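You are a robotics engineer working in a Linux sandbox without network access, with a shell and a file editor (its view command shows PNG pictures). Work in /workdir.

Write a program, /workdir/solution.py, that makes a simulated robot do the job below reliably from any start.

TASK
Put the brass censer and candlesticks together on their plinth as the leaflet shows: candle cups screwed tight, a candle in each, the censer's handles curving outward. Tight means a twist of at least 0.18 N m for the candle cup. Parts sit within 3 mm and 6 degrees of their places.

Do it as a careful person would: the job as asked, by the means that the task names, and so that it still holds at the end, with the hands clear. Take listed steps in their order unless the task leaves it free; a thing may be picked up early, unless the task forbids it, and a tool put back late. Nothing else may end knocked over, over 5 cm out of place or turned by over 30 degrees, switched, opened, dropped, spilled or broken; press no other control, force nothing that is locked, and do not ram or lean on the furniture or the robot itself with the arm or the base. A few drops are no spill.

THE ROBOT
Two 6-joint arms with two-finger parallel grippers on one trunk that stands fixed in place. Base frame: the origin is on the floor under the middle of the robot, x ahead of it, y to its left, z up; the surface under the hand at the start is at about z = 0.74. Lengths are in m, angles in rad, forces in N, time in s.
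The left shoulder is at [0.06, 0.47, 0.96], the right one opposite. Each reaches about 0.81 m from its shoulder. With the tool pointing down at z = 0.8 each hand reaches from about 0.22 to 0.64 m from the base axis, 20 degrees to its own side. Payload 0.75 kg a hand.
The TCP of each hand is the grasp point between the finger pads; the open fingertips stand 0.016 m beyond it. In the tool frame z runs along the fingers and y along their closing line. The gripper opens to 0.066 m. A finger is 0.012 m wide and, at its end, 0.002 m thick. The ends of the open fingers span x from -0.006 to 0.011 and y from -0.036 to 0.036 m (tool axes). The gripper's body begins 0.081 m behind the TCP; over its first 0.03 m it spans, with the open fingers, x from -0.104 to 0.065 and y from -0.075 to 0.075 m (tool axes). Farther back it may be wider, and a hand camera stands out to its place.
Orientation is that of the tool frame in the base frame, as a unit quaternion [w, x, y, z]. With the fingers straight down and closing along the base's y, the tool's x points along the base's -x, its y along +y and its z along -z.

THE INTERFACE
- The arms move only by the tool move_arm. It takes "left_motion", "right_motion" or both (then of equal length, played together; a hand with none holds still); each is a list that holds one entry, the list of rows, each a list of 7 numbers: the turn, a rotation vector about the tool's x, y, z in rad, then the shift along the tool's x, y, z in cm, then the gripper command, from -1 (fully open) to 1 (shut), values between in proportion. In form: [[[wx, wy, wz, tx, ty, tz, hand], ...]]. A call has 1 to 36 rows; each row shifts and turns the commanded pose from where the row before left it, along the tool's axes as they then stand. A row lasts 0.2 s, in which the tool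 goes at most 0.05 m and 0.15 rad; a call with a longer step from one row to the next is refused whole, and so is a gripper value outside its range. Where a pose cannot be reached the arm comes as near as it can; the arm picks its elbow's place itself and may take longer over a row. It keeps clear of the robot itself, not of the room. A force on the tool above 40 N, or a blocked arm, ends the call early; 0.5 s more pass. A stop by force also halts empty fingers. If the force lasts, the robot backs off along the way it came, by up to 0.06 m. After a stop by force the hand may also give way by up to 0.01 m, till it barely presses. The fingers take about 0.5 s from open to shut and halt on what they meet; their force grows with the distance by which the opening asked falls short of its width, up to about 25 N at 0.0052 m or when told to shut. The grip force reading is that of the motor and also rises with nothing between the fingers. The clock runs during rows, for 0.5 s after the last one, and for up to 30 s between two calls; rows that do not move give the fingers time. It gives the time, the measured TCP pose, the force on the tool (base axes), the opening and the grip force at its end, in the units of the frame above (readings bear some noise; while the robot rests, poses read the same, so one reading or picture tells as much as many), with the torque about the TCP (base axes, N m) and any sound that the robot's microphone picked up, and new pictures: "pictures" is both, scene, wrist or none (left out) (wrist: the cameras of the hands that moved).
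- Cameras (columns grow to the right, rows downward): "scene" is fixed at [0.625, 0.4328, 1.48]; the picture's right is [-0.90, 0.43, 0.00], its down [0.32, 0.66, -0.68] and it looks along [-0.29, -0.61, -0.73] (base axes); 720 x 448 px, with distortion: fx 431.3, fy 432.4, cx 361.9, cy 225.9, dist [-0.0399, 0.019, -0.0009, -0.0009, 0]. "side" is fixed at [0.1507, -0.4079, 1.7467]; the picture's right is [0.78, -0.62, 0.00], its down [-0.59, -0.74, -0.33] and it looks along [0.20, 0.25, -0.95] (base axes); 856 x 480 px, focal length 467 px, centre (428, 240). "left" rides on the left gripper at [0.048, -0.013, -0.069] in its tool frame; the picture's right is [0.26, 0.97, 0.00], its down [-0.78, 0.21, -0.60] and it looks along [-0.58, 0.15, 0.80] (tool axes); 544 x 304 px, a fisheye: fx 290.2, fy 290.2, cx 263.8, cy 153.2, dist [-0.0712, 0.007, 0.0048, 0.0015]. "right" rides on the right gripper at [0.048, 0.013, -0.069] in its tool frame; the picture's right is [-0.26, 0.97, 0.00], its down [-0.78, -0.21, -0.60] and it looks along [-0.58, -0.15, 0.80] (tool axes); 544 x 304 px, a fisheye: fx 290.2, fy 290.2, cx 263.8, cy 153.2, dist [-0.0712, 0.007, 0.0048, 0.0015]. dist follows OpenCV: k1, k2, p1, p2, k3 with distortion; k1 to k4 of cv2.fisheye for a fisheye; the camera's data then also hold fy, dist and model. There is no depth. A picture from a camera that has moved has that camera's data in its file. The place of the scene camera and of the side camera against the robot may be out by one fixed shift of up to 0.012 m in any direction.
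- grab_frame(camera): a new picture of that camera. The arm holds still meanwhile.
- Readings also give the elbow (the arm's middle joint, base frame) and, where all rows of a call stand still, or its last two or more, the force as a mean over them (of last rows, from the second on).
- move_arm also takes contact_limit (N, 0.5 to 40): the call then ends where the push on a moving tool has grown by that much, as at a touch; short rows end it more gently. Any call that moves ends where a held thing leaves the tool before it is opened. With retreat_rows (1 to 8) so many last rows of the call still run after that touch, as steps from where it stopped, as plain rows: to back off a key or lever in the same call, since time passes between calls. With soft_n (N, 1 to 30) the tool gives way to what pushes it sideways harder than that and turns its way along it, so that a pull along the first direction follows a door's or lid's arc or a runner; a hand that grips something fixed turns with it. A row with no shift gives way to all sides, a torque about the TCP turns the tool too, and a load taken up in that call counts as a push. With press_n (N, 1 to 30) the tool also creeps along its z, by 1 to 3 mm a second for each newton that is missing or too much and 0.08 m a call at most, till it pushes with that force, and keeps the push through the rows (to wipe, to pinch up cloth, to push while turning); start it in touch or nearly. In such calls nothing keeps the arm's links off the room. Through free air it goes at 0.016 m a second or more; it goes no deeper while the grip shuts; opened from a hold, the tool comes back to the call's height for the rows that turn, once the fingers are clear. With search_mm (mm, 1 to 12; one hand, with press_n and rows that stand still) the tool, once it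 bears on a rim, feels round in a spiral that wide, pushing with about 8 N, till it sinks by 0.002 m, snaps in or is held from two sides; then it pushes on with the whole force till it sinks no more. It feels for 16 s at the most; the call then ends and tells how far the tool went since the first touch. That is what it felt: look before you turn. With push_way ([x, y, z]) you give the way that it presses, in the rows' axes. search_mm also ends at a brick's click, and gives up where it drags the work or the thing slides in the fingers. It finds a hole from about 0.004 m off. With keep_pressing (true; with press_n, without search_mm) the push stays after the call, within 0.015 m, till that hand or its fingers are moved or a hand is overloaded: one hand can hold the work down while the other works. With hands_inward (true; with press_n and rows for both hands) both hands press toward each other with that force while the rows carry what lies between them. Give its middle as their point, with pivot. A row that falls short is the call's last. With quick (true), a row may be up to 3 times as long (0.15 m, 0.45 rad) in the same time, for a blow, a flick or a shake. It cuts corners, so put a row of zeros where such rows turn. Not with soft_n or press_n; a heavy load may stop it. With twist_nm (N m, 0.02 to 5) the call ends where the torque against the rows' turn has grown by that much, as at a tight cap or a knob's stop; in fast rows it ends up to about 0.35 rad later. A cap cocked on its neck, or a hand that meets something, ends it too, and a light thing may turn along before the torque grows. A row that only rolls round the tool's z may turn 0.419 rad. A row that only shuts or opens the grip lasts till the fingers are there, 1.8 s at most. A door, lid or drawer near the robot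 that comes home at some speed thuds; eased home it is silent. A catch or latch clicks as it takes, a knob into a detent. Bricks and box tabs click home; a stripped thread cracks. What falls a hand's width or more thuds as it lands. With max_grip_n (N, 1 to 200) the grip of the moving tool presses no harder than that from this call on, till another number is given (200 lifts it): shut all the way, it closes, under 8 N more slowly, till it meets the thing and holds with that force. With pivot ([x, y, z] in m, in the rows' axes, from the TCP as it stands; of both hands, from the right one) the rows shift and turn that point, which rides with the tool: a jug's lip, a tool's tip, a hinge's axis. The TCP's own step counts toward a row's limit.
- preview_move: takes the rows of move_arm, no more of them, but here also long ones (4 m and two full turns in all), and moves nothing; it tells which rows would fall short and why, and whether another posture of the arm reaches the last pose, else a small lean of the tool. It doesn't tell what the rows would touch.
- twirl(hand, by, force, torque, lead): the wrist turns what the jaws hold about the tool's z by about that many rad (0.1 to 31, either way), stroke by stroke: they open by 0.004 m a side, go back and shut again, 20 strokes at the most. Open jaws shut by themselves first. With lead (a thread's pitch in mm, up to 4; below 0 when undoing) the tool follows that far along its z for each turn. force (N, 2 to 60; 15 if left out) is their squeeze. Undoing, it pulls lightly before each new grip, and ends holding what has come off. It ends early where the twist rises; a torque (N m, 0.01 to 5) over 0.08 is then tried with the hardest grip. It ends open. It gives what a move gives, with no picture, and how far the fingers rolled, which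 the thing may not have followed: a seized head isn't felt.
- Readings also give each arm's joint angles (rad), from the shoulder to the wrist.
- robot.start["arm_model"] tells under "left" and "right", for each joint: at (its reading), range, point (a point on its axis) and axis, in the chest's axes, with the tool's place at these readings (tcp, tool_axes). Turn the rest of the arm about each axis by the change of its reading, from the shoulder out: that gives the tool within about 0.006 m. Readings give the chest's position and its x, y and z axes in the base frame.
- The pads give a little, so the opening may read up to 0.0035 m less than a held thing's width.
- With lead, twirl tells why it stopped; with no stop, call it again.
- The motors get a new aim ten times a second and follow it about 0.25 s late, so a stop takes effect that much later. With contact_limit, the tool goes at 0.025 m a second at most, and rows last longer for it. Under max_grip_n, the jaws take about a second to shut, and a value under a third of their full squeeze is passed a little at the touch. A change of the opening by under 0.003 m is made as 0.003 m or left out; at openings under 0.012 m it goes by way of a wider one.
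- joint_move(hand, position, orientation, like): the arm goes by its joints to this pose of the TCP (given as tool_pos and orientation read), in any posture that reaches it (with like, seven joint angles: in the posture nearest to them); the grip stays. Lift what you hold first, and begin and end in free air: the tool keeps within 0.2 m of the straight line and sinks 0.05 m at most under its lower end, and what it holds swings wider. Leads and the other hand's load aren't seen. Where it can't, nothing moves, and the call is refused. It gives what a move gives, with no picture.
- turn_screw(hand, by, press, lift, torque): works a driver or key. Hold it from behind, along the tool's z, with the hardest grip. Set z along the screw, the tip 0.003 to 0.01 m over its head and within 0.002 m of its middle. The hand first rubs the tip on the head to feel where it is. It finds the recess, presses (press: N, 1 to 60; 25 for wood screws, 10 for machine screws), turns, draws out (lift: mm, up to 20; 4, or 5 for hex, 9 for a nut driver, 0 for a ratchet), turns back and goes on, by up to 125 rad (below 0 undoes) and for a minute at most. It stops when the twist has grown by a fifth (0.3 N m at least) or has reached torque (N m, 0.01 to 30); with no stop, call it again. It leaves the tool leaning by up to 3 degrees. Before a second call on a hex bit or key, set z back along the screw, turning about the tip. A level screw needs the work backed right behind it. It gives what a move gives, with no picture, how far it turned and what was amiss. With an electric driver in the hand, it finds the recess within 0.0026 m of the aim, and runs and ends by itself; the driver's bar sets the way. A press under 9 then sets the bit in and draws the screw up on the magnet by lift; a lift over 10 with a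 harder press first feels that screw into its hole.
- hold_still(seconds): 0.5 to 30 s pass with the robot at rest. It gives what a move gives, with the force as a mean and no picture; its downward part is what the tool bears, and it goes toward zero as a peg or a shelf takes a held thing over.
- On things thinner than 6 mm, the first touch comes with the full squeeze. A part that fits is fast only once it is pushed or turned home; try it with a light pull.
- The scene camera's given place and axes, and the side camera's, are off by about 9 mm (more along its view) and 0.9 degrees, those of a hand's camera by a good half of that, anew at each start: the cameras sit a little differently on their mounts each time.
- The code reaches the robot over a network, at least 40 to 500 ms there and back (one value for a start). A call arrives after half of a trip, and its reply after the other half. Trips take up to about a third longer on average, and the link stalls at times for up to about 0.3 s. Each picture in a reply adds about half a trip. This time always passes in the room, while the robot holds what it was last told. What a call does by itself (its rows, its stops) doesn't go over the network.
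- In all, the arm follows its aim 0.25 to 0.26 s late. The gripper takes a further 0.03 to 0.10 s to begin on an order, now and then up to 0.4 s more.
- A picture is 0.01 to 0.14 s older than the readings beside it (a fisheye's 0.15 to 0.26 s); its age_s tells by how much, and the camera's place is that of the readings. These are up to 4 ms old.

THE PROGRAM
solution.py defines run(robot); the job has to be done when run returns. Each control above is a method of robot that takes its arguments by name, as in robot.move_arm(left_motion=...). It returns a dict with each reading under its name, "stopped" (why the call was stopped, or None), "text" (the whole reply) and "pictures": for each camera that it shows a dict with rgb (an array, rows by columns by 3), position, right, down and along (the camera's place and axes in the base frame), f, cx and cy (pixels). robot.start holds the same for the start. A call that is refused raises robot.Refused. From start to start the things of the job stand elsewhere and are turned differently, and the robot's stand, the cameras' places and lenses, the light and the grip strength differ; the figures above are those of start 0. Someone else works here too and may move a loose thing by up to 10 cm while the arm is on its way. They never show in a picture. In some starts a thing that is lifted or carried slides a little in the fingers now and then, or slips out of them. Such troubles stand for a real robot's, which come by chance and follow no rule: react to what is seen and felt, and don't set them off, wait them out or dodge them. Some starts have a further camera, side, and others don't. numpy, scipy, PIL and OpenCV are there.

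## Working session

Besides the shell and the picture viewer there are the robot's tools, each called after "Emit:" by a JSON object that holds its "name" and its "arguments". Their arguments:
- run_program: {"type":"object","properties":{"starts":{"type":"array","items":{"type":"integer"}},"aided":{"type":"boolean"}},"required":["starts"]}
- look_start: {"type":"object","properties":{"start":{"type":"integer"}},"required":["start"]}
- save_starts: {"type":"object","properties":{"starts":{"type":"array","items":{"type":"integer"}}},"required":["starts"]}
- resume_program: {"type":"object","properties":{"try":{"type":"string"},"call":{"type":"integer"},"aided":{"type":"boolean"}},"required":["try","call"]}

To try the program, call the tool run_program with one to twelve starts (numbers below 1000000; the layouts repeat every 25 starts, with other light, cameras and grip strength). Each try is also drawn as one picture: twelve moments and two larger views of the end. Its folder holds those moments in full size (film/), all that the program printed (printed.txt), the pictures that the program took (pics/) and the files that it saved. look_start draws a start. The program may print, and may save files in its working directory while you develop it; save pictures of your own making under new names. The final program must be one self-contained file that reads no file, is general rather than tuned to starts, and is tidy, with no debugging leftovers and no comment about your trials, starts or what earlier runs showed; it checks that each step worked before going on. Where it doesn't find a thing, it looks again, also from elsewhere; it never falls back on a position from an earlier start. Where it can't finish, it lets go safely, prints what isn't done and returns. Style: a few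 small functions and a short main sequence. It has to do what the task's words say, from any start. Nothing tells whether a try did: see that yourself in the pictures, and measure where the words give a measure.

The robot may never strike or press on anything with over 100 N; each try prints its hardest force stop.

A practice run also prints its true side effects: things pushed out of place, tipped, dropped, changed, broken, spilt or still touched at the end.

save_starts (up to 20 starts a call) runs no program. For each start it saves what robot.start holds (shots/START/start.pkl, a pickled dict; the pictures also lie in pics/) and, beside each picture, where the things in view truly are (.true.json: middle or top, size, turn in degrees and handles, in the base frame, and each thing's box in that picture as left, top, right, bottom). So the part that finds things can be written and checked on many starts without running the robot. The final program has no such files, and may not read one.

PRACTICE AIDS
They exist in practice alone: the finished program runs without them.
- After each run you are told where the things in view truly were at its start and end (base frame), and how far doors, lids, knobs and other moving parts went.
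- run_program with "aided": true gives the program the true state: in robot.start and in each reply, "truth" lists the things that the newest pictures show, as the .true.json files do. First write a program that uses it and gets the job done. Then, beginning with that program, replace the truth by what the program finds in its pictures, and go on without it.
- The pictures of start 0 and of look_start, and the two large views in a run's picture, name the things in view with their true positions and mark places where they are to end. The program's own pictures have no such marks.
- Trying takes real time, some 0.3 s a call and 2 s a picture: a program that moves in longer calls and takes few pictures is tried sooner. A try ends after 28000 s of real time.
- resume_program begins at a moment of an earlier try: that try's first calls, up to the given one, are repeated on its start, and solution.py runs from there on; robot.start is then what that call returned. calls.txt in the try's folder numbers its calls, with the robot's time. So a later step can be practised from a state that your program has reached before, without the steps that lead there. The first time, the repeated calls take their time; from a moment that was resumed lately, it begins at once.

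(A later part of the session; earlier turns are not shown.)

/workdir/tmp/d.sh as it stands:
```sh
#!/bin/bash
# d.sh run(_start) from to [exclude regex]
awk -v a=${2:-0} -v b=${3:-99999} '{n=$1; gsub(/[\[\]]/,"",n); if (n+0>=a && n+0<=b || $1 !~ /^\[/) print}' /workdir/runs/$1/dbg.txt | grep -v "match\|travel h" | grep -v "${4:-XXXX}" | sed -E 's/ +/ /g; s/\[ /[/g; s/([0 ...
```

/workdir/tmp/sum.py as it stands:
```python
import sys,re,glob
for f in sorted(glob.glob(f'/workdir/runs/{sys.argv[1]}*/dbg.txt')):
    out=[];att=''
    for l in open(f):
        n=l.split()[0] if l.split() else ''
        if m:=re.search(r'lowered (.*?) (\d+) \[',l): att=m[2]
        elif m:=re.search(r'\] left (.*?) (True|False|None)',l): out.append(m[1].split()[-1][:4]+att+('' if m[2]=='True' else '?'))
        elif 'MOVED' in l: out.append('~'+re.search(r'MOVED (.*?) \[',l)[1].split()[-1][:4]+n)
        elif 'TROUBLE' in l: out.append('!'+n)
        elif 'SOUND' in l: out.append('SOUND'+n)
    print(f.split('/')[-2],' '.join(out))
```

Emit:
{"name": "run_program", "arguments": {"starts": [124,125,126,127,128,129,130,131,132,133]}}

```text
start 124: the program ran to its end; ended at 3589 s after 1775 calls; force stops 0; side effects: alt cup2 on the floor; picture: runs/027_start124/film.png
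truly, at the start (base frame, m): rosewood plinth middle [0.467, -0.208, 0.753], turned -42.0 degrees; candlestick foot middle [0.327, 0.191, 0.796], turned -94.0 degrees; candlestick stem middle [0.504, 0.202, 0.772], turned -94.0 degrees; drip pan middle [0.41, 0.184, 0.75], turned -94.0 degrees; red candle middle [0.548, 0.149, 0.777], turned -94.0 degrees; candlestick foot middle [0.319, 0.081, 0.796], turned -94.0 degrees; candlestick stem middle [0.492, 0.043, 0.772], turned -94.0 degrees; drip pan middle [0.402, 0.075, 0.75], turned -94.0 degrees; red candle middle [0.543, 0.089, 0.777], turned -94.0 degrees; censer pedestal middle [0.299, -0.472, 0.767], turned 71.0 degrees; censer bowl middle [0.385, -0.563, 0.769], turned -86.0 degrees; censer handle middle [0.398, -0.46, 0.776], turned -86.0 degrees; censer handle middle [0.458, -0.456, 0.776], turned -86.0 degrees; censer lid middle [0.464, -0.521, 0.765], turned 27.0 degrees; lotus bud finial middle [0.29, -0.623, 0.76], turned -72.0 degrees; candle cup middle [0.485, 0.148, 0.758], turned -94.0 degrees
truly, at the end (base frame, m): rosewood plinth middle [0.467, -0.208, 0.753], turned -42.0 degrees; candlestick foot middle [0.551, -0.284, 0.812], turned 138.0 degrees; candlestick stem middle [0.55, -0.284, 0.815], turned -36.0 degrees; drip pan middle [0.551, -0.283, 0.849], turned -179.0 degrees; red candle middle [0.559, 0.147, 0.777], turned -94.0 degrees; candlestick foot middle [0.384, -0.133, 0.812], turned -132.0 degrees; candlestick stem middle [0.383, -0.134, 0.815], turned -153.0 degrees; drip pan middle [0.384, -0.133, 0.849], turned 3.0 degrees; red candle middle [0.553, 0.087, 0.777], turned -95.0 degrees; censer pedestal middle [0.467, -0.208, 0.783], turned 138.0 degrees; censer bowl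 middle [0.467, -0.208, 0.819], turned -43.0 degrees; censer handle middle [0.432, -0.176, 0.844], turned 137.0 degrees; censer handle middle [0.502, -0.241, 0.844], turned -43.0 degrees; censer lid middle [0.467, -0.208, 0.859], turned 59.0 degrees; lotus bud finial middle [0.467, -0.208, 0.885], turned -177.0 degrees; candle cup middle [0.495, 0.147, 0.758], turned -95.0 degrees
[347] the finial has left the fingers
[907] the drip pan is not between the fingers
[1201] the candle cup has left the fingers
[1296] cannot find the candle cup
[1410] cannot find the candle cup
[1486] cannot find the candle cup
[1581] cannot find the candle cup
[1676] cannot find the candle cup
[1771] cannot find the candle cup
[1775] Not done: candle cup, candle
[1775] real 3021 s, cpu 138 s, calls 1775

start 125: the program ran to its end; ended at 3704 s after 1818 calls; force stops 0; side effects: none; picture: runs/027_start125/film.png
truly, at the start (base frame, m): rosewood plinth middle [0.454, -0.192, 0.753], turned -100.0 degrees; candlestick foot middle [0.321, 0.184, 0.796], turned -92.0 degrees; candlestick stem middle [0.497, 0.201, 0.772], turned -92.0 degrees; drip pan middle [0.404, 0.18, 0.75], turned -92.0 degrees; red candle middle [0.543, 0.15, 0.777], turned -92.0 degrees; candlestick foot middle [0.317, 0.074, 0.796], turned -92.0 degrees; candlestick stem middle [0.491, 0.042, 0.772], turned -92.0 degrees; drip pan middle [0.4, 0.07, 0.75], turned -92.0 degrees; red candle middle [0.541, 0.09, 0.777], turned -92.0 degrees; censer pedestal middle [0.325, -0.451, 0.767], turned -93.0 degrees; censer bowl middle [0.39, -0.549, 0.769], turned -93.0 degrees; censer handle middle [0.415, -0.449, 0.776], turned -93.0 degrees; censer handle middle [0.475, -0.452, 0.776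], turned -93.0 degrees; censer lid middle [0.473, -0.543, 0.765], turned -48.0 degrees; lotus bud finial middle [0.319, -0.612, 0.76], turned 78.0 degrees; candle cup middle [0.48, 0.147, 0.758], turned -92.0 degrees
truly, at the end (base frame, m): rosewood plinth middle [0.454, -0.191, 0.753], turned -100.0 degrees; candlestick foot middle [0.435, -0.302, 0.812], turned 169.0 degrees; candlestick stem middle [0.435, -0.301, 0.815], turned -107.0 degrees; drip pan middle [0.435, -0.301, 0.849], turned -99.0 degrees; red candle middle [0.435, -0.301, 0.898], turned -144.0 degrees; candlestick foot middle [0.473, -0.081, 0.812], turned -101.0 degrees; candlestick stem middle [0.473, -0.082, 0.815], turned 177.0 degrees; drip pan middle [0.473, -0.082, 0.849], turned -101.0 degrees; red candle middle [0.473, -0.081, 0.898], turned 165.0 degrees; censer pedestal middle [0.453, -0.192, 0.783], turned -100.0 degrees; censer bowl middle [0.453, -0.192, 0.819], turned -103.0 degrees; censer handle middle [0.464, -0.145, 0.844], turned 77.0 degrees; censer handle middle [0.443, -0.238, 0.844], turned -103.0 degrees; censer lid middle [0.453, -0.193, 0.859], turned 2.0 degrees; lotus bud finial middle [0.452, -0.193, 0.885], turned 158.0 degrees; candle cup middle [0.435, -0.302, 0.867], turned -177.0 degrees
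[126] the pedestal has left the fingers
[897] the drip pan has not stayed where it was put
[934] the drip pan is not between the fingers
[994] the drip pan could not be raised from where it lay
[1137] the drip pan has left the fingers
[1583] the candle has left the fingers
[1818] real 4142 s, cpu 189 s, calls 1818

start 126: the program ran to its end; ended at 3435 s after 1579 calls; force stops 0; side effects: none; picture: runs/027_start126/film.png
truly, at the start (base frame, m): rosewood plinth middle [0.427, -0.261, 0.753], turned 134.0 degrees; candlestick foot middle [0.275, 0.115, 0.796], turned -90.0 degrees; candlestick stem middle [0.45, 0.14, 0.772], turned -90.0 degrees; drip pan middle [0.358, 0.115, 0.75], turned -90.0 degrees; red candle middle [0.498, 0.09, 0.777], turned -90.0 degrees; candlestick foot middle [0.275, 0.005, 0.796], turned -90.0 degrees; candlestick stem middle [0.45, -0.02, 0.772], turned -90.0 degrees; drip pan middle [0.358, 0.005, 0.75], turned -90.0 degrees; red candle middle [0.498, 0.03, 0.777], turned -90.0 degrees; censer pedestal middle [0.279, -0.505, 0.767], turned -90.0 degrees; censer bowl middle [0.349, -0.6, 0.769], turned -90.0 degrees; censer handle middle [0.369, -0.498, 0.776], turned -90.0 degrees; censer handle middle [0.429, -0.498, 0.776], turned -90.0 degrees; censer lid middle [0.471, -0.627, 0.765], turned -147.0 degrees; lotus bud finial middle [0.292, -0.597, 0.76], turned 73.0 degrees; candle cup middle [0.435, 0.085, 0.758], turned -90.0 degrees
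truly, at the end (base frame, m): rosewood plinth middle [0.427, -0.261, 0.753], turned 134.0 degrees; candlestick foot middle [0.503, -0.342, 0.812], turned -137.0 degrees; candlestick stem middle [0.503, -0.342, 0.815], turned -10.0 degrees; drip pan middle [0.503, -0.342, 0.849], turned -168.0 degrees; red candle middle [0.503, -0.342, 0.898], turned -167.0 degrees; candlestick foot middle [0.35, -0.179, 0.812], turned -47.0 degrees; candlestick stem middle [0.349, -0.18, 0.815], turned 5.0 degrees; drip pan middle [0.349, -0.18, 0.849], turned -65.0 degrees; red candle middle [0.349, -0.179, 0.898], turned -123.0 degrees; censer pedestal middle [0.426, -0.261, 0.783], turned -46.0 degrees; censer bowl middle [0.426, -0.261, 0.819], turned -48.0 degrees; censer handle middle [0.394, -0.225, 0.844], turned 132.0 degrees; censer handle middle [0.458, -0.296, 0.844], turned -48.0 degrees; censer lid middle [0.425, -0.26, 0.859], turned -64.0 degrees; lotus bud finial middle [0.425, -0.26, 0.885], turned 115.0 degrees; candle cup middle [0.503, -0.342, 0.867], turned -98.0 degrees
[350] the lid has left the fingers
[1173] the candle cup has left the fingers
[1579] real 3951 s, cpu 129 s, calls 1579

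start 127: the program ran to its end; ended at 3133 s after 1741 calls; force stops 0; side effects: none; picture: runs/027_start127/film.png
truly, at the start (base frame, m): rosewood plinth middle [0.437, -0.199, 0.753], turned -98.0 degrees; candlestick foot middle [0.325, 0.165, 0.796], turned -90.0 degrees; candlestick stem middle [0.5, 0.19, 0.772], turned -90.0 degrees; drip pan middle [0.408, 0.165, 0.75], turned -90.0 degrees; red candle middle [0.548, 0.14, 0.777], turned -90.0 degrees; candlestick foot middle [0.325, 0.055, 0.796], turned -90.0 degrees; candlestick stem middle [0.5, 0.03, 0.772], turned -90.0 degrees; drip pan middle [0.408, 0.055, 0.75], turned -90.0 degrees; red candle middle [0.548, 0.08, 0.777], turned -90.0 degrees; censer pedestal middle [0.346, -0.469, 0.767], turned -77.0 degrees; censer bowl middle [0.391, -0.556, 0.769], turned -85.0 degrees; censer handle middle [0.402, -0.454, 0.776], turned -85.0 degrees; censer handle middle [0.462, -0.449, 0.776], turned -85.0 degrees; censer lid middle [0.493, -0.561, 0.765], turned 90.0 degrees; lotus bud finial middle [0.296, -0.526, 0.76], turned -36.0 degrees; candle cup middle [0.485, 0.135, 0.758], turned -90.0 degrees
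truly, at the end (base frame, m): rosewood plinth middle [0.438, -0.198, 0.753], turned -98.0 degrees; candlestick foot middle [0.423, -0.309, 0.812], turned 171.0 degrees; candlestick stem middle [0.422, -0.309, 0.815], turned -106.0 degrees; drip pan middle [0.423, -0.309, 0.849], turned -101.0 degrees; red candle middle [0.423, -0.31, 0.898], turned 112.0 degrees; candlestick foot middle [0.453, -0.087, 0.812], turned -8.0 degrees; candlestick stem middle [0.452, -0.087, 0.815], turned -180.0 degrees; drip pan middle [0.452, -0.087, 0.849], turned -143.0 degrees; red candle middle [0.452, -0.087, 0.898], turned -96.0 degrees; censer pedestal middle [0.437, -0.199, 0.783], turned -98.0 degrees; censer bowl middle [0.437, -0.199, 0.819], turned -96.0 degrees; censer handle middle [0.443, -0.151, 0.844], turned 84.0 degrees; censer handle middle [0.432, -0.246, 0.844], turned -96.0 degrees; censer lid middle [0.437, -0.2, 0.859], turned 129.0 degrees; lotus bud finial middle [0.437, -0.2, 0.885], turned 9.0 degrees; candle cup middle [0.423, -0.309, 0.867], turned 147.0 degrees
[370] the finial has left the fingers
[592] the candlestick foot has left the fingers
[1302] the candle cup has left the fingers
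[1493] the right arm was stopped in row 4 (right hand): the held thing left the tool; the command
[1741] real 3729 s, cpu 149 s, calls 1741

start 128: the program ran to its end; ended at 3447 s after 1821 calls; force stops 0; side effects: none; picture: runs/027_start128/film.png
truly, at the start (base frame, m): rosewood plinth middle [0.425, -0.189, 0.753], turned -79.0 degrees; candlestick foot middle [0.375, 0.165, 0.796], turned -90.0 degrees; candlestick stem middle [0.55, 0.19, 0.772], turned -90.0 degrees; drip pan middle [0.458, 0.165, 0.75], turned -90.0 degrees; red candle middle [0.598, 0.14, 0.777], turned -90.0 degrees; candlestick foot middle [0.375, 0.055, 0.796], turned -90.0 degrees; candlestick stem middle [0.55, 0.03, 0.772], turned -90.0 degrees; drip pan middle [0.458, 0.055, 0.75], turned -90.0 degrees; red candle middle [0.598, 0.08, 0.777], turned -90.0 degrees; censer pedestal middle [0.364, -0.465, 0.767], turned -74.0 degrees; censer bowl middle [0.358, -0.62, 0.769], turned -74.0 degrees; censer handle middle [0.439, -0.458, 0.776], turned -86.0 degrees; censer handle middle [0.499, -0.453, 0.776], turned -86.0 degrees; censer lid middle [0.503, -0.525, 0.765], turned 10.0 degrees; lotus bud finial middle [0.485, -0.62, 0.76], turned 96.0 degrees; candle cup middle [0.535, 0.135, 0.758], turned -90.0 degrees
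truly, at the end (base frame, m): rosewood plinth middle [0.425, -0.189, 0.753], turned -79.0 degrees; candlestick foot middle [0.447, -0.299, 0.812], turned 101.0 degrees; candlestick stem middle [0.447, -0.3, 0.815], turned -104.0 degrees; drip pan middle [0.447, -0.299, 0.849], turned -97.0 degrees; red candle middle [0.447, -0.299, 0.898], turned -155.0 degrees; candlestick foot middle [0.403, -0.079, 0.812], turned -169.0 degrees; candlestick stem middle [0.404, -0.079, 0.815], turned -104.0 degrees; drip pan middle [0.403, -0.079, 0.849], turned -32.0 degrees; red candle middle [0.404, -0.079, 0.898], turned -108.0 degrees; censer pedestal middle [0.425, -0.189, 0.783], turned -79.0 degrees; censer bowl middle [0.425, -0.189, 0.819], turned -80.0 degrees; censer handle middle [0.416, -0.142, 0.844], turned 100.0 degrees; censer handle middle [0.433, -0.236, 0.844], turned -80.0 degrees; censer lid middle [0.424, -0.189, 0.859], turned 75.0 degrees; lotus bud finial middle [0.424, -0.189, 0.885], turned -175.0 degrees; candle cup middle [0.447, -0.299, 0.867], turned -78.0 degrees
[484] the candlestick foot has left the fingers
[610] the stem has left the fingers
[895] the drip pan has not stayed where it was put
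[968] the drip pan has not stayed where it was put
[1320] the candle cup has left the fingers
[1516] the right arm was stopped in row 29 (right hand): the held thing left the tool; the comman
[1537] the right arm was stopped in row 29 (right hand): the held thing left the tool; the comman
[1821] real 4059 s, cpu 227 s, calls 1821

start 129: the program ran to its end; ended at 3591 s after 1904 calls; force stops 0; side effects: none; picture: runs/027_start129/film.png
truly, at the start (base frame, m): rosewood plinth middle [0.458, -0.183, 0.753], turned -28.0 degrees; candlestick foot middle [0.325, 0.165, 0.796], turned -90.0 degrees; candlestick stem middle [0.5, 0.19, 0.772], turned -90.0 degrees; drip pan middle [0.408, 0.165, 0.75], turned -90.0 degrees; red candle middle [0.548, 0.14, 0.777], turned -90.0 degrees; candlestick foot middle [0.325, 0.055, 0.796], turned -90.0 degrees; candlestick stem middle [0.5, 0.03, 0.772], turned -90.0 degrees; drip pan middle [0.408, 0.055, 0.75], turned -90.0 degrees; red candle middle [0.548, 0.08, 0.777], turned -90.0 degrees; censer pedestal middle [0.322, -0.459, 0.767], turned -93.0 degrees; censer bowl middle [0.387, -0.558, 0.769], turned -93.0 degrees; censer handle middle [0.412, -0.457, 0.776], turned -93.0 degrees; censer handle middle [0.472, -0.46, 0.776], turned -93.0 degrees; censer lid middle [0.512, -0.597, 0.765], turned 31.0 degrees; lotus bud finial middle [0.324, -0.616, 0.76], turned 75.0 degrees; candle cup middle [0.485, 0.135, 0.758], turned -90.0 degrees
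truly, at the end (base frame, m): rosewood plinth middle [0.459, -0.183, 0.753], turned -29.0 degrees; candlestick foot middle [0.557, -0.236, 0.812], turned -119.0 degrees; candlestick stem middle [0.557, -0.236, 0.815], turned -14.0 degrees; drip pan middle [0.557, -0.236, 0.849], turned 150.0 degrees; red candle middle [0.557, -0.237, 0.898], turned 151.0 degrees; candlestick foot middle [0.36, -0.129, 0.812], turned -119.0 degrees; candlestick stem middle [0.36, -0.128, 0.815], turned 159.0 degrees; drip pan middle [0.36, -0.128, 0.849], turned 167.0 degrees; red candle middle [0.36, -0.128, 0.898], turned -178.0 degrees; censer pedestal middle [0.458, -0.183, 0.783], turned -28.0 degrees; censer bowl middle [0.458, -0.182, 0.819], turned -26.0 degrees; censer handle middle [0.415, -0.161, 0.844], turned 154.0 degrees; censer handle middle [0.501, -0.203, 0.844], turned -26.0 degrees; censer lid middle [0.459, -0.183, 0.859], turned 80.0 degrees; lotus bud finial middle [0.459, -0.183, 0.885], turned -39.0 degrees; candle cup middle [0.557, -0.236, 0.867], turned -80.0 degrees
[438] the finial has left the fingers
[482] the lid is not where it was
[633] the candlestick foot has left the fingers
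[1345] the right arm was stopped in row 29 (right hand): the held thing left the tool; the comman
[1400] the candle cup has left the fingers
[1904] real 4208 s, cpu 166 s, calls 1904

start 130: the program ran to its end; ended at 3433 s after 1844 calls; force stops 1, the hardest at 43 N; side effects: none; picture: runs/027_start130/film.png
truly, at the start (base frame, m): rosewood plinth middle [0.404, -0.206, 0.753], turned -57.0 degrees; candlestick foot middle [0.275, 0.165, 0.796], turned -90.0 degrees; candlestick stem middle [0.45, 0.19, 0.772], turned -90.0 degrees; drip pan middle [0.358, 0.165, 0.75], turned -90.0 degrees; red candle middle [0.498, 0.14, 0.777], turned -90.0 degrees; candlestick foot middle [0.275, 0.055, 0.796], turned -90.0 degrees; candlestick stem middle [0.45, 0.03, 0.772], turned -90.0 degrees; drip pan middle [0.358, 0.055, 0.75], turned -90.0 degrees; red candle middle [0.498, 0.08, 0.777], turned -90.0 degrees; censer pedestal middle [0.28, -0.455, 0.767], turned -90.0 degrees; censer bowl middle [0.35, -0.55, 0.769], turned -90.0 degrees; censer handle middle [0.37, -0.448, 0.776], turned -90.0 degrees; censer handle middle [0.43, -0.448, 0.776], turned -90.0 degrees; censer lid middle [0.456, -0.598, 0.765], turned 119.0 degrees; lotus bud finial middle [0.272, -0.609, 0.76], turned 63.0 degrees; candle cup middle [0.435, 0.135, 0.758], turned -90.0 degrees
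truly, at the end (base frame, m): rosewood plinth middle [0.405, -0.205, 0.753], turned -57.0 degrees; candlestick foot middle [0.465, -0.299, 0.812], turned 122.0 degrees; candlestick stem middle [0.466, -0.299, 0.815], turned -65.0 degrees; drip pan middle [0.466, -0.3, 0.849], turned -178.0 degrees; red candle middle [0.465, -0.3, 0.898], turned 37.0 degrees; candlestick foot middle [0.344, -0.111, 0.812], turned -58.0 degrees; candlestick stem middle [0.344, -0.11, 0.815], turned 10.0 degrees; drip pan middle [0.344, -0.11, 0.849], turned -120.0 degrees; red candle middle [0.344, -0.11, 0.898], turned -88.0 degrees; censer pedestal middle [0.404, -0.205, 0.783], turned -57.0 degrees; censer bowl middle [0.404, -0.205, 0.819], turned -58.0 degrees; censer handle middle [0.378, -0.165, 0.844], turned 122.0 degrees; censer handle middle [0.43, -0.245, 0.844], turned -58.0 degrees; censer lid middle [0.403, -0.206, 0.859], turned 179.0 degrees; lotus bud finial middle [0.404, -0.206, 0.885], turned 124.0 degrees; candle cup middle [0.465, -0.299, 0.867], turned -156.0 degrees
[121] the pedestal has left the fingers
[841] the drip pan has left the fingers
[1230] the candle cup has left the fingers
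[1634] the candle has left the fingers
[1700] the right arm was stopped in row 13 (right hand): the arm was blocked (arm near the robot'
[1750] the right arm was stopped in row 21 (right hand): the force on the tool passed its limit a
[1844] real 3863 s, cpu 133 s, calls 1844

start 131: the program ran to its end; ended at 3045 s after 1649 calls; force stops 0; side effects: none; picture: runs/027_start131/film.png
truly, at the start (base frame, m): rosewood plinth middle [0.377, -0.181, 0.753], turned 77.0 degrees; candlestick foot middle [0.32, 0.183, 0.796], turned -91.0 degrees; candlestick stem middle [0.496, 0.205, 0.772], turned -91.0 degrees; drip pan middle [0.403, 0.182, 0.75], turned -91.0 degrees; red candle middle [0.543, 0.155, 0.777], turned -91.0 degrees; candlestick foot middle [0.319, 0.073, 0.796], turned -91.0 degrees; candlestick stem middle [0.494, 0.046, 0.772], turned -91.0 degrees; drip pan middle [0.402, 0.072, 0.75], turned -91.0 degrees; red candle middle [0.542, 0.095, 0.777], turned -91.0 degrees; censer pedestal middle [0.323, -0.501, 0.767], turned -112.0 degrees; censer bowl middle [0.4, -0.55, 0.769], turned -90.0 degrees; censer handle middle [0.42, -0.448, 0.776], turned -90.0 degrees; censer handle middle [0.48, -0.448, 0.776], turned -90.0 degrees; censer lid middle [0.484, -0.55, 0.765], turned 135.0 degrees; lotus bud finial middle [0.52, -0.45, 0.76], turned 155.0 degrees; candle cup middle [0.48, 0.15, 0.758], turned -91.0 degrees
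truly, at the end (base frame, m): rosewood plinth middle [0.378, -0.18, 0.753], turned 77.0 degrees; candlestick foot middle [0.352, -0.289, 0.812], turned 167.0 degrees; candlestick stem middle [0.352, -0.289, 0.815], turned -111.0 degrees; drip pan middle [0.352, -0.289, 0.849], turned -119.0 degrees; red candle middle [0.353, -0.289, 0.898], turned -146.0 degrees; candlestick foot middle [0.404, -0.071, 0.812], turned -104.0 degrees; candlestick stem middle [0.403, -0.072, 0.815], turned 150.0 degrees; drip pan middle [0.404, -0.071, 0.849], turned -150.0 degrees; red candle middle [0.404, -0.072, 0.898], turned -118.0 degrees; censer pedestal middle [0.377, -0.181, 0.783], turned -103.0 degrees; censer bowl middle [0.377, -0.181, 0.819], turned -103.0 degrees; censer handle middle [0.388, -0.134, 0.844], turned 77.0 degrees; censer handle middle [0.366, -0.227, 0.844], turned -103.0 degrees; censer lid middle [0.376, -0.181, 0.859], turned -163.0 degrees; lotus bud finial middle [0.376, -0.182, 0.885], turned -144.0 degrees; candle cup middle [0.352, -0.289, 0.867], turned 147.0 degrees
[477] the candlestick foot has left the fingers
[1535] the candle has left the fingers
[1649] real 3567 s, cpu 126 s, calls 1649

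start 132: the program ran to its end; ended at 3493 s after 1638 calls; force stops 0; side effects: none; picture: runs/027_start132/film.png
truly, at the start (base frame, m): rosewood plinth middle [0.437, -0.264, 0.753], turned 83.0 degrees; candlestick foot middle [0.275, 0.115, 0.796], turned -90.0 degrees; candlestick stem middle [0.45, 0.14, 0.772], turned -90.0 degrees; drip pan middle [0.358, 0.115, 0.75], turned -90.0 degrees; red candle middle [0.498, 0.09, 0.777], turned -90.0 degrees; candlestick foot middle [0.275, 0.005, 0.796], turned -90.0 degrees; candlestick stem middle [0.45, -0.02, 0.772], turned -90.0 degrees; drip pan middle [0.358, 0.005, 0.75], turned -90.0 degrees; red candle middle [0.498, 0.03, 0.777], turned -90.0 degrees; censer pedestal middle [0.28, -0.505, 0.767], turned -90.0 degrees; censer bowl middle [0.391, -0.652, 0.769], turned 2.0 degrees; censer handle middle [0.37, -0.498, 0.776], turned -90.0 degrees; censer handle middle [0.43, -0.498, 0.776], turned -90.0 degrees; censer lid middle [0.466, -0.564, 0.765], turned -134.0 degrees; lotus bud finial middle [0.294, -0.601, 0.76], turned -178.0 degrees; candle cup middle [0.435, 0.085, 0.758], turned -90.0 degrees
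truly, at the end (base frame, m): rosewood plinth middle [0.437, -0.264, 0.753], turned 83.0 degrees; candlestick foot middle [0.424, -0.375, 0.812], turned 173.0 degrees; candlestick stem middle [0.424, -0.375, 0.815], turned -60.0 degrees; drip pan middle [0.424, -0.375, 0.849], turned -98.0 degrees; red candle middle [0.424, -0.375, 0.898], turned -172.0 degrees; candlestick foot middle [0.45, -0.153, 0.812], turned -98.0 degrees; candlestick stem middle [0.45, -0.153, 0.815], turned 134.0 degrees; drip pan middle [0.45, -0.152, 0.849], turned -70.0 degrees; red candle middle [0.45, -0.152, 0.898], turned -99.0 degrees; censer pedestal middle [0.437, -0.264, 0.783], turned -96.0 degrees; censer bowl middle [0.437, -0.264, 0.819], turned -94.0 degrees; censer handle middle [0.433, -0.312, 0.844], turned -94.0 degrees; censer handle middle [0.441, -0.217, 0.844], turned 86.0 degrees; censer lid middle [0.436, -0.265, 0.859], turned -81.0 degrees; lotus bud finial middle [0.436, -0.265, 0.885], turned -125.0 degrees; candle cup middle [0.424, -0.375, 0.867], turned 35.0 degrees
[192] the bowl has left the fingers
[232] the bowl has left the fingers
[851] the drip pan has left the fingers
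[1235] the candle cup has left the fingers
[1400] the right arm was stopped in row 36 (right hand): the held thing left the tool; the comman
[1638] real 3955 s, cpu 134 s, calls 1638

start 133: the program ran to its end; ended at 1339 s after 695 calls; force stops 0; side effects: none; picture: runs/027_start133/film.png
truly, at the start (base frame, m): rosewood plinth middle [0.417, -0.262, 0.753], turned -45.0 degrees; candlestick foot middle [0.275, 0.115, 0.796], turned -90.0 degrees; candlestick stem middle [0.45, 0.14, 0.772], turned -90.0 degrees; drip pan middle [0.358, 0.115, 0.75], turned -90.0 degrees; red candle middle [0.498, 0.09, 0.777], turned -90.0 degrees; candlestick foot middle [0.275, 0.005, 0.796], turned -90.0 degrees; candlestick stem middle [0.45, -0.02, 0.772], turned -90.0 degrees; drip pan middle [0.358, 0.005, 0.75], turned -90.0 degrees; red candle middle [0.498, 0.03, 0.777], turned -90.0 degrees; censer pedestal middle [0.28, -0.505, 0.767], turned -90.0 degrees; censer bowl middle [0.337, -0.63, 0.769], turned 88.0 degrees; censer handle middle [0.37, -0.498, 0.776], turned -90.0 degrees; censer handle middle [0.43, -0.498, 0.776], turned -90.0 degrees; censer lid middle [0.441, -0.631, 0.765], turned 93.0 degrees; lotus bud finial middle [0.253, -0.652, 0.76], turned -80.0 degrees; candle cup middle [0.435, 0.085, 0.758], turned -90.0 degrees
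truly, at the end (base frame, m): rosewood plinth middle [0.416, -0.263, 0.753], turned -45.0 degrees; candlestick foot middle [0.275, 0.115, 0.796], turned -90.0 degrees; candlestick stem middle [0.45, 0.14, 0.772], turned -90.0 degrees; drip pan middle [0.358, 0.115, 0.75], turned -90.0 degrees; red candle middle [0.498, 0.09, 0.777], turned -90.0 degrees; candlestick foot middle [0.275, 0.005, 0.796], turned -90.0 degrees; candlestick stem middle [0.45, -0.02, 0.772], turned -90.0 degrees; drip pan middle [0.358, 0.005, 0.75], turned -90.0 degrees; red candle middle [0.498, 0.03, 0.777], turned -90.0 degrees; censer pedestal middle [0.415, -0.263, 0.783], turned -45.0 degrees; censer bowl middle [0.415, -0.263, 0.819], turned 137.0 degrees; censer handle middle [0.38, -0.23, 0.844], turned 137.0 degrees; censer handle middle [0.449, -0.296, 0.844], turned -43.0 degrees; censer lid middle [0.414, -0.263, 0.859], turned 158.0 degrees; lotus bud finial middle [0.253, -0.652, 0.76], turned -80.0 degrees; candle cup middle [0.435, 0.085, 0.758], turned -90.0 degrees
[430] the finial is not where it was
[534] the finial is not between the fingers
[571] the finial is not between the fingers
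[607] the finial is not between the fingers
[647] the finial is not between the fingers
[670] the finial could not be raised from where it lay
[691] the finial could not be raised from where it lay
[695] Not done: finial, candlestick foot, stem, drip pan, candle cup, candle
[695] real 1156 s, cpu 161 s, calls 695
```

```bash
cd /workdir
python tmp/sum.py 027; tmp/d.sh 027_start133 395 470 "line\|down" | cut -c1-110 | head -40
```

```text
027_start124 pede0 bowl0 hand0 hand0 lid0 ![347] fini9 ~foot[537] foot0 foot0 stem0 stem0 ![907] pan0 pan0 SOUND[1201] ![1201] ![1296] ![1410] ![1486] ![1581] ![1676] ![1771]
027_start125 SOUND[126] ![126] pede0 bowl0 hand0 hand1 lid0 fini0? foot0 foot0 stem1 stem0 ![897] ![934] ![994] pan0 ![1137] pan0 cup0 cup0 ![1583] cand1 cand0
027_start126 pede0 bowl1 hand0 hand0 ![350] lid0 fini0? foot0 foot2 stem0 stem0 pan0 pan0 cup0 SOUND[1173] ![1173] cup0 cand0 cand0
027_start127 pede1 ~bowl[184] bowl0 hand0 hand1 lid0 ![370] fini0? foot3 ![592] foot2 stem0 stem0 pan0 pan0 cup0 SOUND[1302] ![1302] ~cup[1375] ![1493] cup0 cand0 cand0
027_start128 pede0 bowl0 hand0 hand0 lid0 fini0? foot0 SOUND[484] ![484] foot0 ![610] stem1 stem0 ![895] ![968] pan0 pan0 cup0 ![1320] ![1516] ![1537] cup0 cand0 cand0
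027_start129 pede5 bowl2 hand0 hand0 lid0 SOUND[438] ![438] ![482] fini1 foot0 ![633] foot1 stem1 stem0 pan1 pan0 ![1345] cup0 ![1400] cup0 cand5 cand1
027_start130 ![121] pede3 bowl1 hand0 hand0 lid0 fini0? foot0 foot0 stem0 stem0 ![841] pan0 pan0 cup0 SOUND[1230] ![1230] cup0 cand1 SOUND[1634] ![1634] ![1700] ![1750] cand0
027_start131 pede0 bowl1 hand0 hand0 lid0 fini0? ![477] foot0 foot0 stem0 stem0 pan0 pan0 cup0 cup0 cand1 ![1535] cand0
027_start132 pede2 ![192] SOUND[232] ![232] bowl0 hand0 hand0 lid0 fini0? foot0 foot0 stem1 stem0 ![851] pan0 pan0 cup0 ![1235] ![1400] cup0 cand0 cand0
027_start133 pede1 bowl2 hand0 hand0 lid0 ~fini[426] ![430] ~fini[517] ![534] ![571] ![607] ![647] ![670] ![691]
[396] look r [0. 0. 0. 0. 0. 0.] lid+79/93
[396] in hand True [-0.1 -0.4 -0.6 1.6 0.4 0.0] 5.0
[401] look r [0.1 0.6 -0.4 -0. -0.1 -0.1] lid+73/76 bowl+80/96 fini!34/8 hand+82/93
[403] look r [0.5 -0.2 0.3 -0.1 0.1 0.1] lid+75/82 bowl+71/86 fini!40/23 hand+76/93 hand+77/95
[405] look r [-0.1 -0.1 -0.1 0. 0.1 -0. ] lid+73/76 bowl+75/87 fini!39/24 hand+71/95 hand+77/94
[407] look r [0.1 0.1 -0. -0. -0. -0. ] lid+73/73 bowl+73/87 fini!32/5 hand+76/90 hand+78/95
[418] stays lid [-0.4 -0.1 1.1 -1.5 3.6 -0.3] 31 71 70
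[418] look r [0.2 0.4 0.1 -0. 0.1 -0. ] lid+69/71 bowl+72/86 fini!20/0 hand+73/98 hand+79/95
[418] lowered lid 0 [-1.1 -1.0 -0.4 -0. 0.0 0.2]
[420] look r [0.1 0. 0. 0. -0. 0. ] lid+72/88 bowl+74/92 hand+76/96 hand+81/96
[422] look r [-0.1 -0.1 -0.6 -0. -0.1 0. ] lid+71/82 bowl+72/98 fini!27/0 hand+74/96 hand+76/93
[422] left lid True [-1.0 -0.9 -0.2] 0.4
[422] state saved finial
[422] plan finial cost 0.3 0 0 lid
[426] MOVED finial [25.9 11.6 -0.6 0.6 0.7 1.6] 36 67 28
[426] look r [-1. -0.2 -0.1 -0.2 -0.1 -0. ] 
[428] look r [0. 0. 0. 0. 0. 0.] fini!23/0
[430] look r [0. 0. 0. 0. 0. 0.] fini!23/0
[430] TROUBLE the finial is not where it was
[430] state saved finial
[435] look r [0. 0. 0. 0. 0. 0.] 
[439] look r [0.3 0.6 0.1 0.1 -0.1 -0.2] 
[443] look r [0. 0. 0. 0. 0. 0.] 
[447] look r [0. 0. 0. 0. 0. 0.] 
[451] look r [0. 0. 0. 0. 0. 0.] 
[451] examined finial [705.6 -430.2] merit 40 [701.5 -430.6 770.3] lean 44
[456] look r [0.3 -0.1 0.7 0.2 -0.1 -0. ] 
[460] look r [0. 0. 0. 0. 0. 0.] 
[464] look r [0. 0. 0. 0. 0. 0.] 
[469] look r [0. 0. 0. 0. 0. 0.] 
[469] examined finial [710.7 -369.0] merit 49 [708.8 -380.4 773.7] lean 32
```

```bash
cd /workdir; wc -l src/*.py; ls runs | tail -30; ls tmp | head -100
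```

```text
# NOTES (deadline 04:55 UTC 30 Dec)
Leaflet order: 1 plinth, 2 pedestal (middle recess), 3 bowl, 4 handles x2, 5 lid, 6 finial, 7 feet x2, 8 stems, 9 pans, 10 cups, 11 candles.
shots/0..39 saved starts (tmp/lay.py: truth(s)). Truth lists only ONE cup. Table z .74, trays .744, plinth top .766.
sizes: plinth .314x.112x.026; foot .05x.05x.104; stem .028x.056; pan .058x.012; cup .026x.029; candle .016x.06 (in wood rack, z .747)
pedestal .058x.044x.046; bowl .094x.06x.05; handle .023x.012x.059 (in wood rack); lid .053x.042; finial .021x.032
Plinth: any yaw, centre x .34-.52, y -.175..-.264. Left tray fixed arrangement (shifts), right tray scattered. Scene cam varies hugely.
Arm = ViperX: upper .3058, fore .3, wrist->TCP .2; shoulders (0.06,+-0.47,0.96). Commanded pose persists between calls; after force stop / unreachable it is re-anchored.
Fast moves near full stretch give false 40 N stops -> limit joint speed. Joint lag (mrad): waist +-4, shoulder -10..+25, elbow +-12.
Hand cams same intrinsics at all starts. Read cam pose off 3-8 mm, 1-2 deg. Plan: model-based edge fit + EKF (kinematic errors, parts), relay left->table->right for candlestick parts.
tmp/util.py: mont,bgr,crop,proj helpers. runs/003_start0/log.pkl first views.
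Avoid wrist singularity (wrist pitch joint < .3): it flips and arm goes wild. Real time ~2 s/picture.
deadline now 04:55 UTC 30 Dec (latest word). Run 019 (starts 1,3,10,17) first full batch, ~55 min
23:30 28 Dec: fixes 1-6 applied (tmp/ed.py sub/cut helpers; tmp/jj.py RUN a b = joints per call; heard.py; mv.py). Real slide = 6 mm down (bowl). Next: batch 020, then lying parts
Run 020 (102,104-109,111-115; 90 min; reply ~17k tokens): 11/12 assembled (111 falsely said not done; 102 failed: 2nd handle slipped, lay on tray). src saved in tmp/src_020
Slips (8 in 17 starts) all within ~2-7 cm of lift-off, above origin. Handle falls on its nose, shank on the rack (102, 17). Plan: i2_stray.py: blob hunt + 4 close views + 6-DoF particle search; stand_up = pitched pick (~38) + pitched put-down (~52) (handle -> rack), lay down on a free spot first if needed.
Tightening (tmp/tw.py RUN): fingers slip on 12-gon corners (w 25.5) till flats (24.5); 5/22 cups squeezed out in stroke (recovered). TODO: aided experiment for true cup angle vs torque; check() false alarms (111); peck bias; vacated pegs may be chosen as relay spots
00:45 29 Dec: 111 false alarm = target hidden by half-shut finger -> open WIDEST + aim along ray between fingers. New plan for lying parts: DIRECT insertion (pick camera-down 20-35, insert -x-down 55-70), relay w/ best heading if needed; needs gravity terms for roll/wrist lag.
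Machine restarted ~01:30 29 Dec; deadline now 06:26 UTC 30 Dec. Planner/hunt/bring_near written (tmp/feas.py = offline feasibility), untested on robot
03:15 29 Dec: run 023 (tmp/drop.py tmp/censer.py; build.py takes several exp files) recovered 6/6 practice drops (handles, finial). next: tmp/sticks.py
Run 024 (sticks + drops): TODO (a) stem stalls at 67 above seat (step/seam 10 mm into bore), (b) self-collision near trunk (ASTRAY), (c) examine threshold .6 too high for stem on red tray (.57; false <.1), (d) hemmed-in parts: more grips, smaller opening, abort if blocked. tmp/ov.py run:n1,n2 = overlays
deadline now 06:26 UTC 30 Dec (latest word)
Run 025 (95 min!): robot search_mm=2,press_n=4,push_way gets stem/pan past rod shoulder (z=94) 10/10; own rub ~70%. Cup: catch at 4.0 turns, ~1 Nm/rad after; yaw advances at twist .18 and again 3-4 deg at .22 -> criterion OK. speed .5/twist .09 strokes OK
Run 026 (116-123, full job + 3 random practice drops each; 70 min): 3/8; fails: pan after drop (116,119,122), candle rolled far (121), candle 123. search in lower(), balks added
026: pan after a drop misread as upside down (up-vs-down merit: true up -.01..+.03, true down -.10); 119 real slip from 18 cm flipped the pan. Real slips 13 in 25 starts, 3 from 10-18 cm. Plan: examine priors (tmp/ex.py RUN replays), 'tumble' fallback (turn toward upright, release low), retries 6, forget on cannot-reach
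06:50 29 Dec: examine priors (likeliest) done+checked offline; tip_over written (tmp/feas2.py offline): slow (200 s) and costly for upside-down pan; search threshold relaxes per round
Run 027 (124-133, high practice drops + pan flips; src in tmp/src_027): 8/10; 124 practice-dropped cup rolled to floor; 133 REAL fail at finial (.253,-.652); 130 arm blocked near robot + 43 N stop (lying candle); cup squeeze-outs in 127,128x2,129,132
    85 src/a_geom.py
   140 src/b_shape.py
    80 src/c_parts.py
    71 src/d_view.py
   147 src/e_fit.py
   151 src/f_world.py
   360 src/g_arm.py
    68 src/h_travel.py
    97 src/i_find.py
    92 src/i_stray.py
   128 src/j_search.py
   266 src/k_handle.py
    72 src/l_screw.py
   225 src/m_job.py
    53 src/z_harness.py
  2035 total
020_start113
020_start114
020_start115
021_start0
022_start12
022_start5
023_start12
023_start5
024_start12
024_start5
025_start15
025_start5
026_start116
026_start117
026_start118
026_start119
026_start120
026_start121
026_start122
026_start123
027_start124
027_start125
027_start126
027_start127
027_start128
027_start129
027_start130
027_start131
027_start132
027_start133
a.png
b.png
ba.pkl
ba.py
ba2.py
ba3.out
ba3.py
ba3v.py
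base0.py
bias.py
c.png
censer.py
col.pkl
col.py
d.sh
dev.py
drop.py
e1.py
e2.py
e3.py
e4.py
e5.py
ed.py
ex.py
exp.py
f0.txt
f1.txt
fake.py
feas.py
feas2.py
fing.py
fing2.py
heard.py
hole.py
jj.py
jl.py
k1.py
kin.py
lagfit.py
lay.py
lg.py
lk.py
lk2.py
looks.py
mv.py
null.py
ov.py
p1.py
plot.py
slide.py
slide2.py
sol_020.py
spec3.py
specs.py
src_020
src_027
st.py
sticks.py
sum.py
sv.py
t.py
tw.py
util.py
why.py
```

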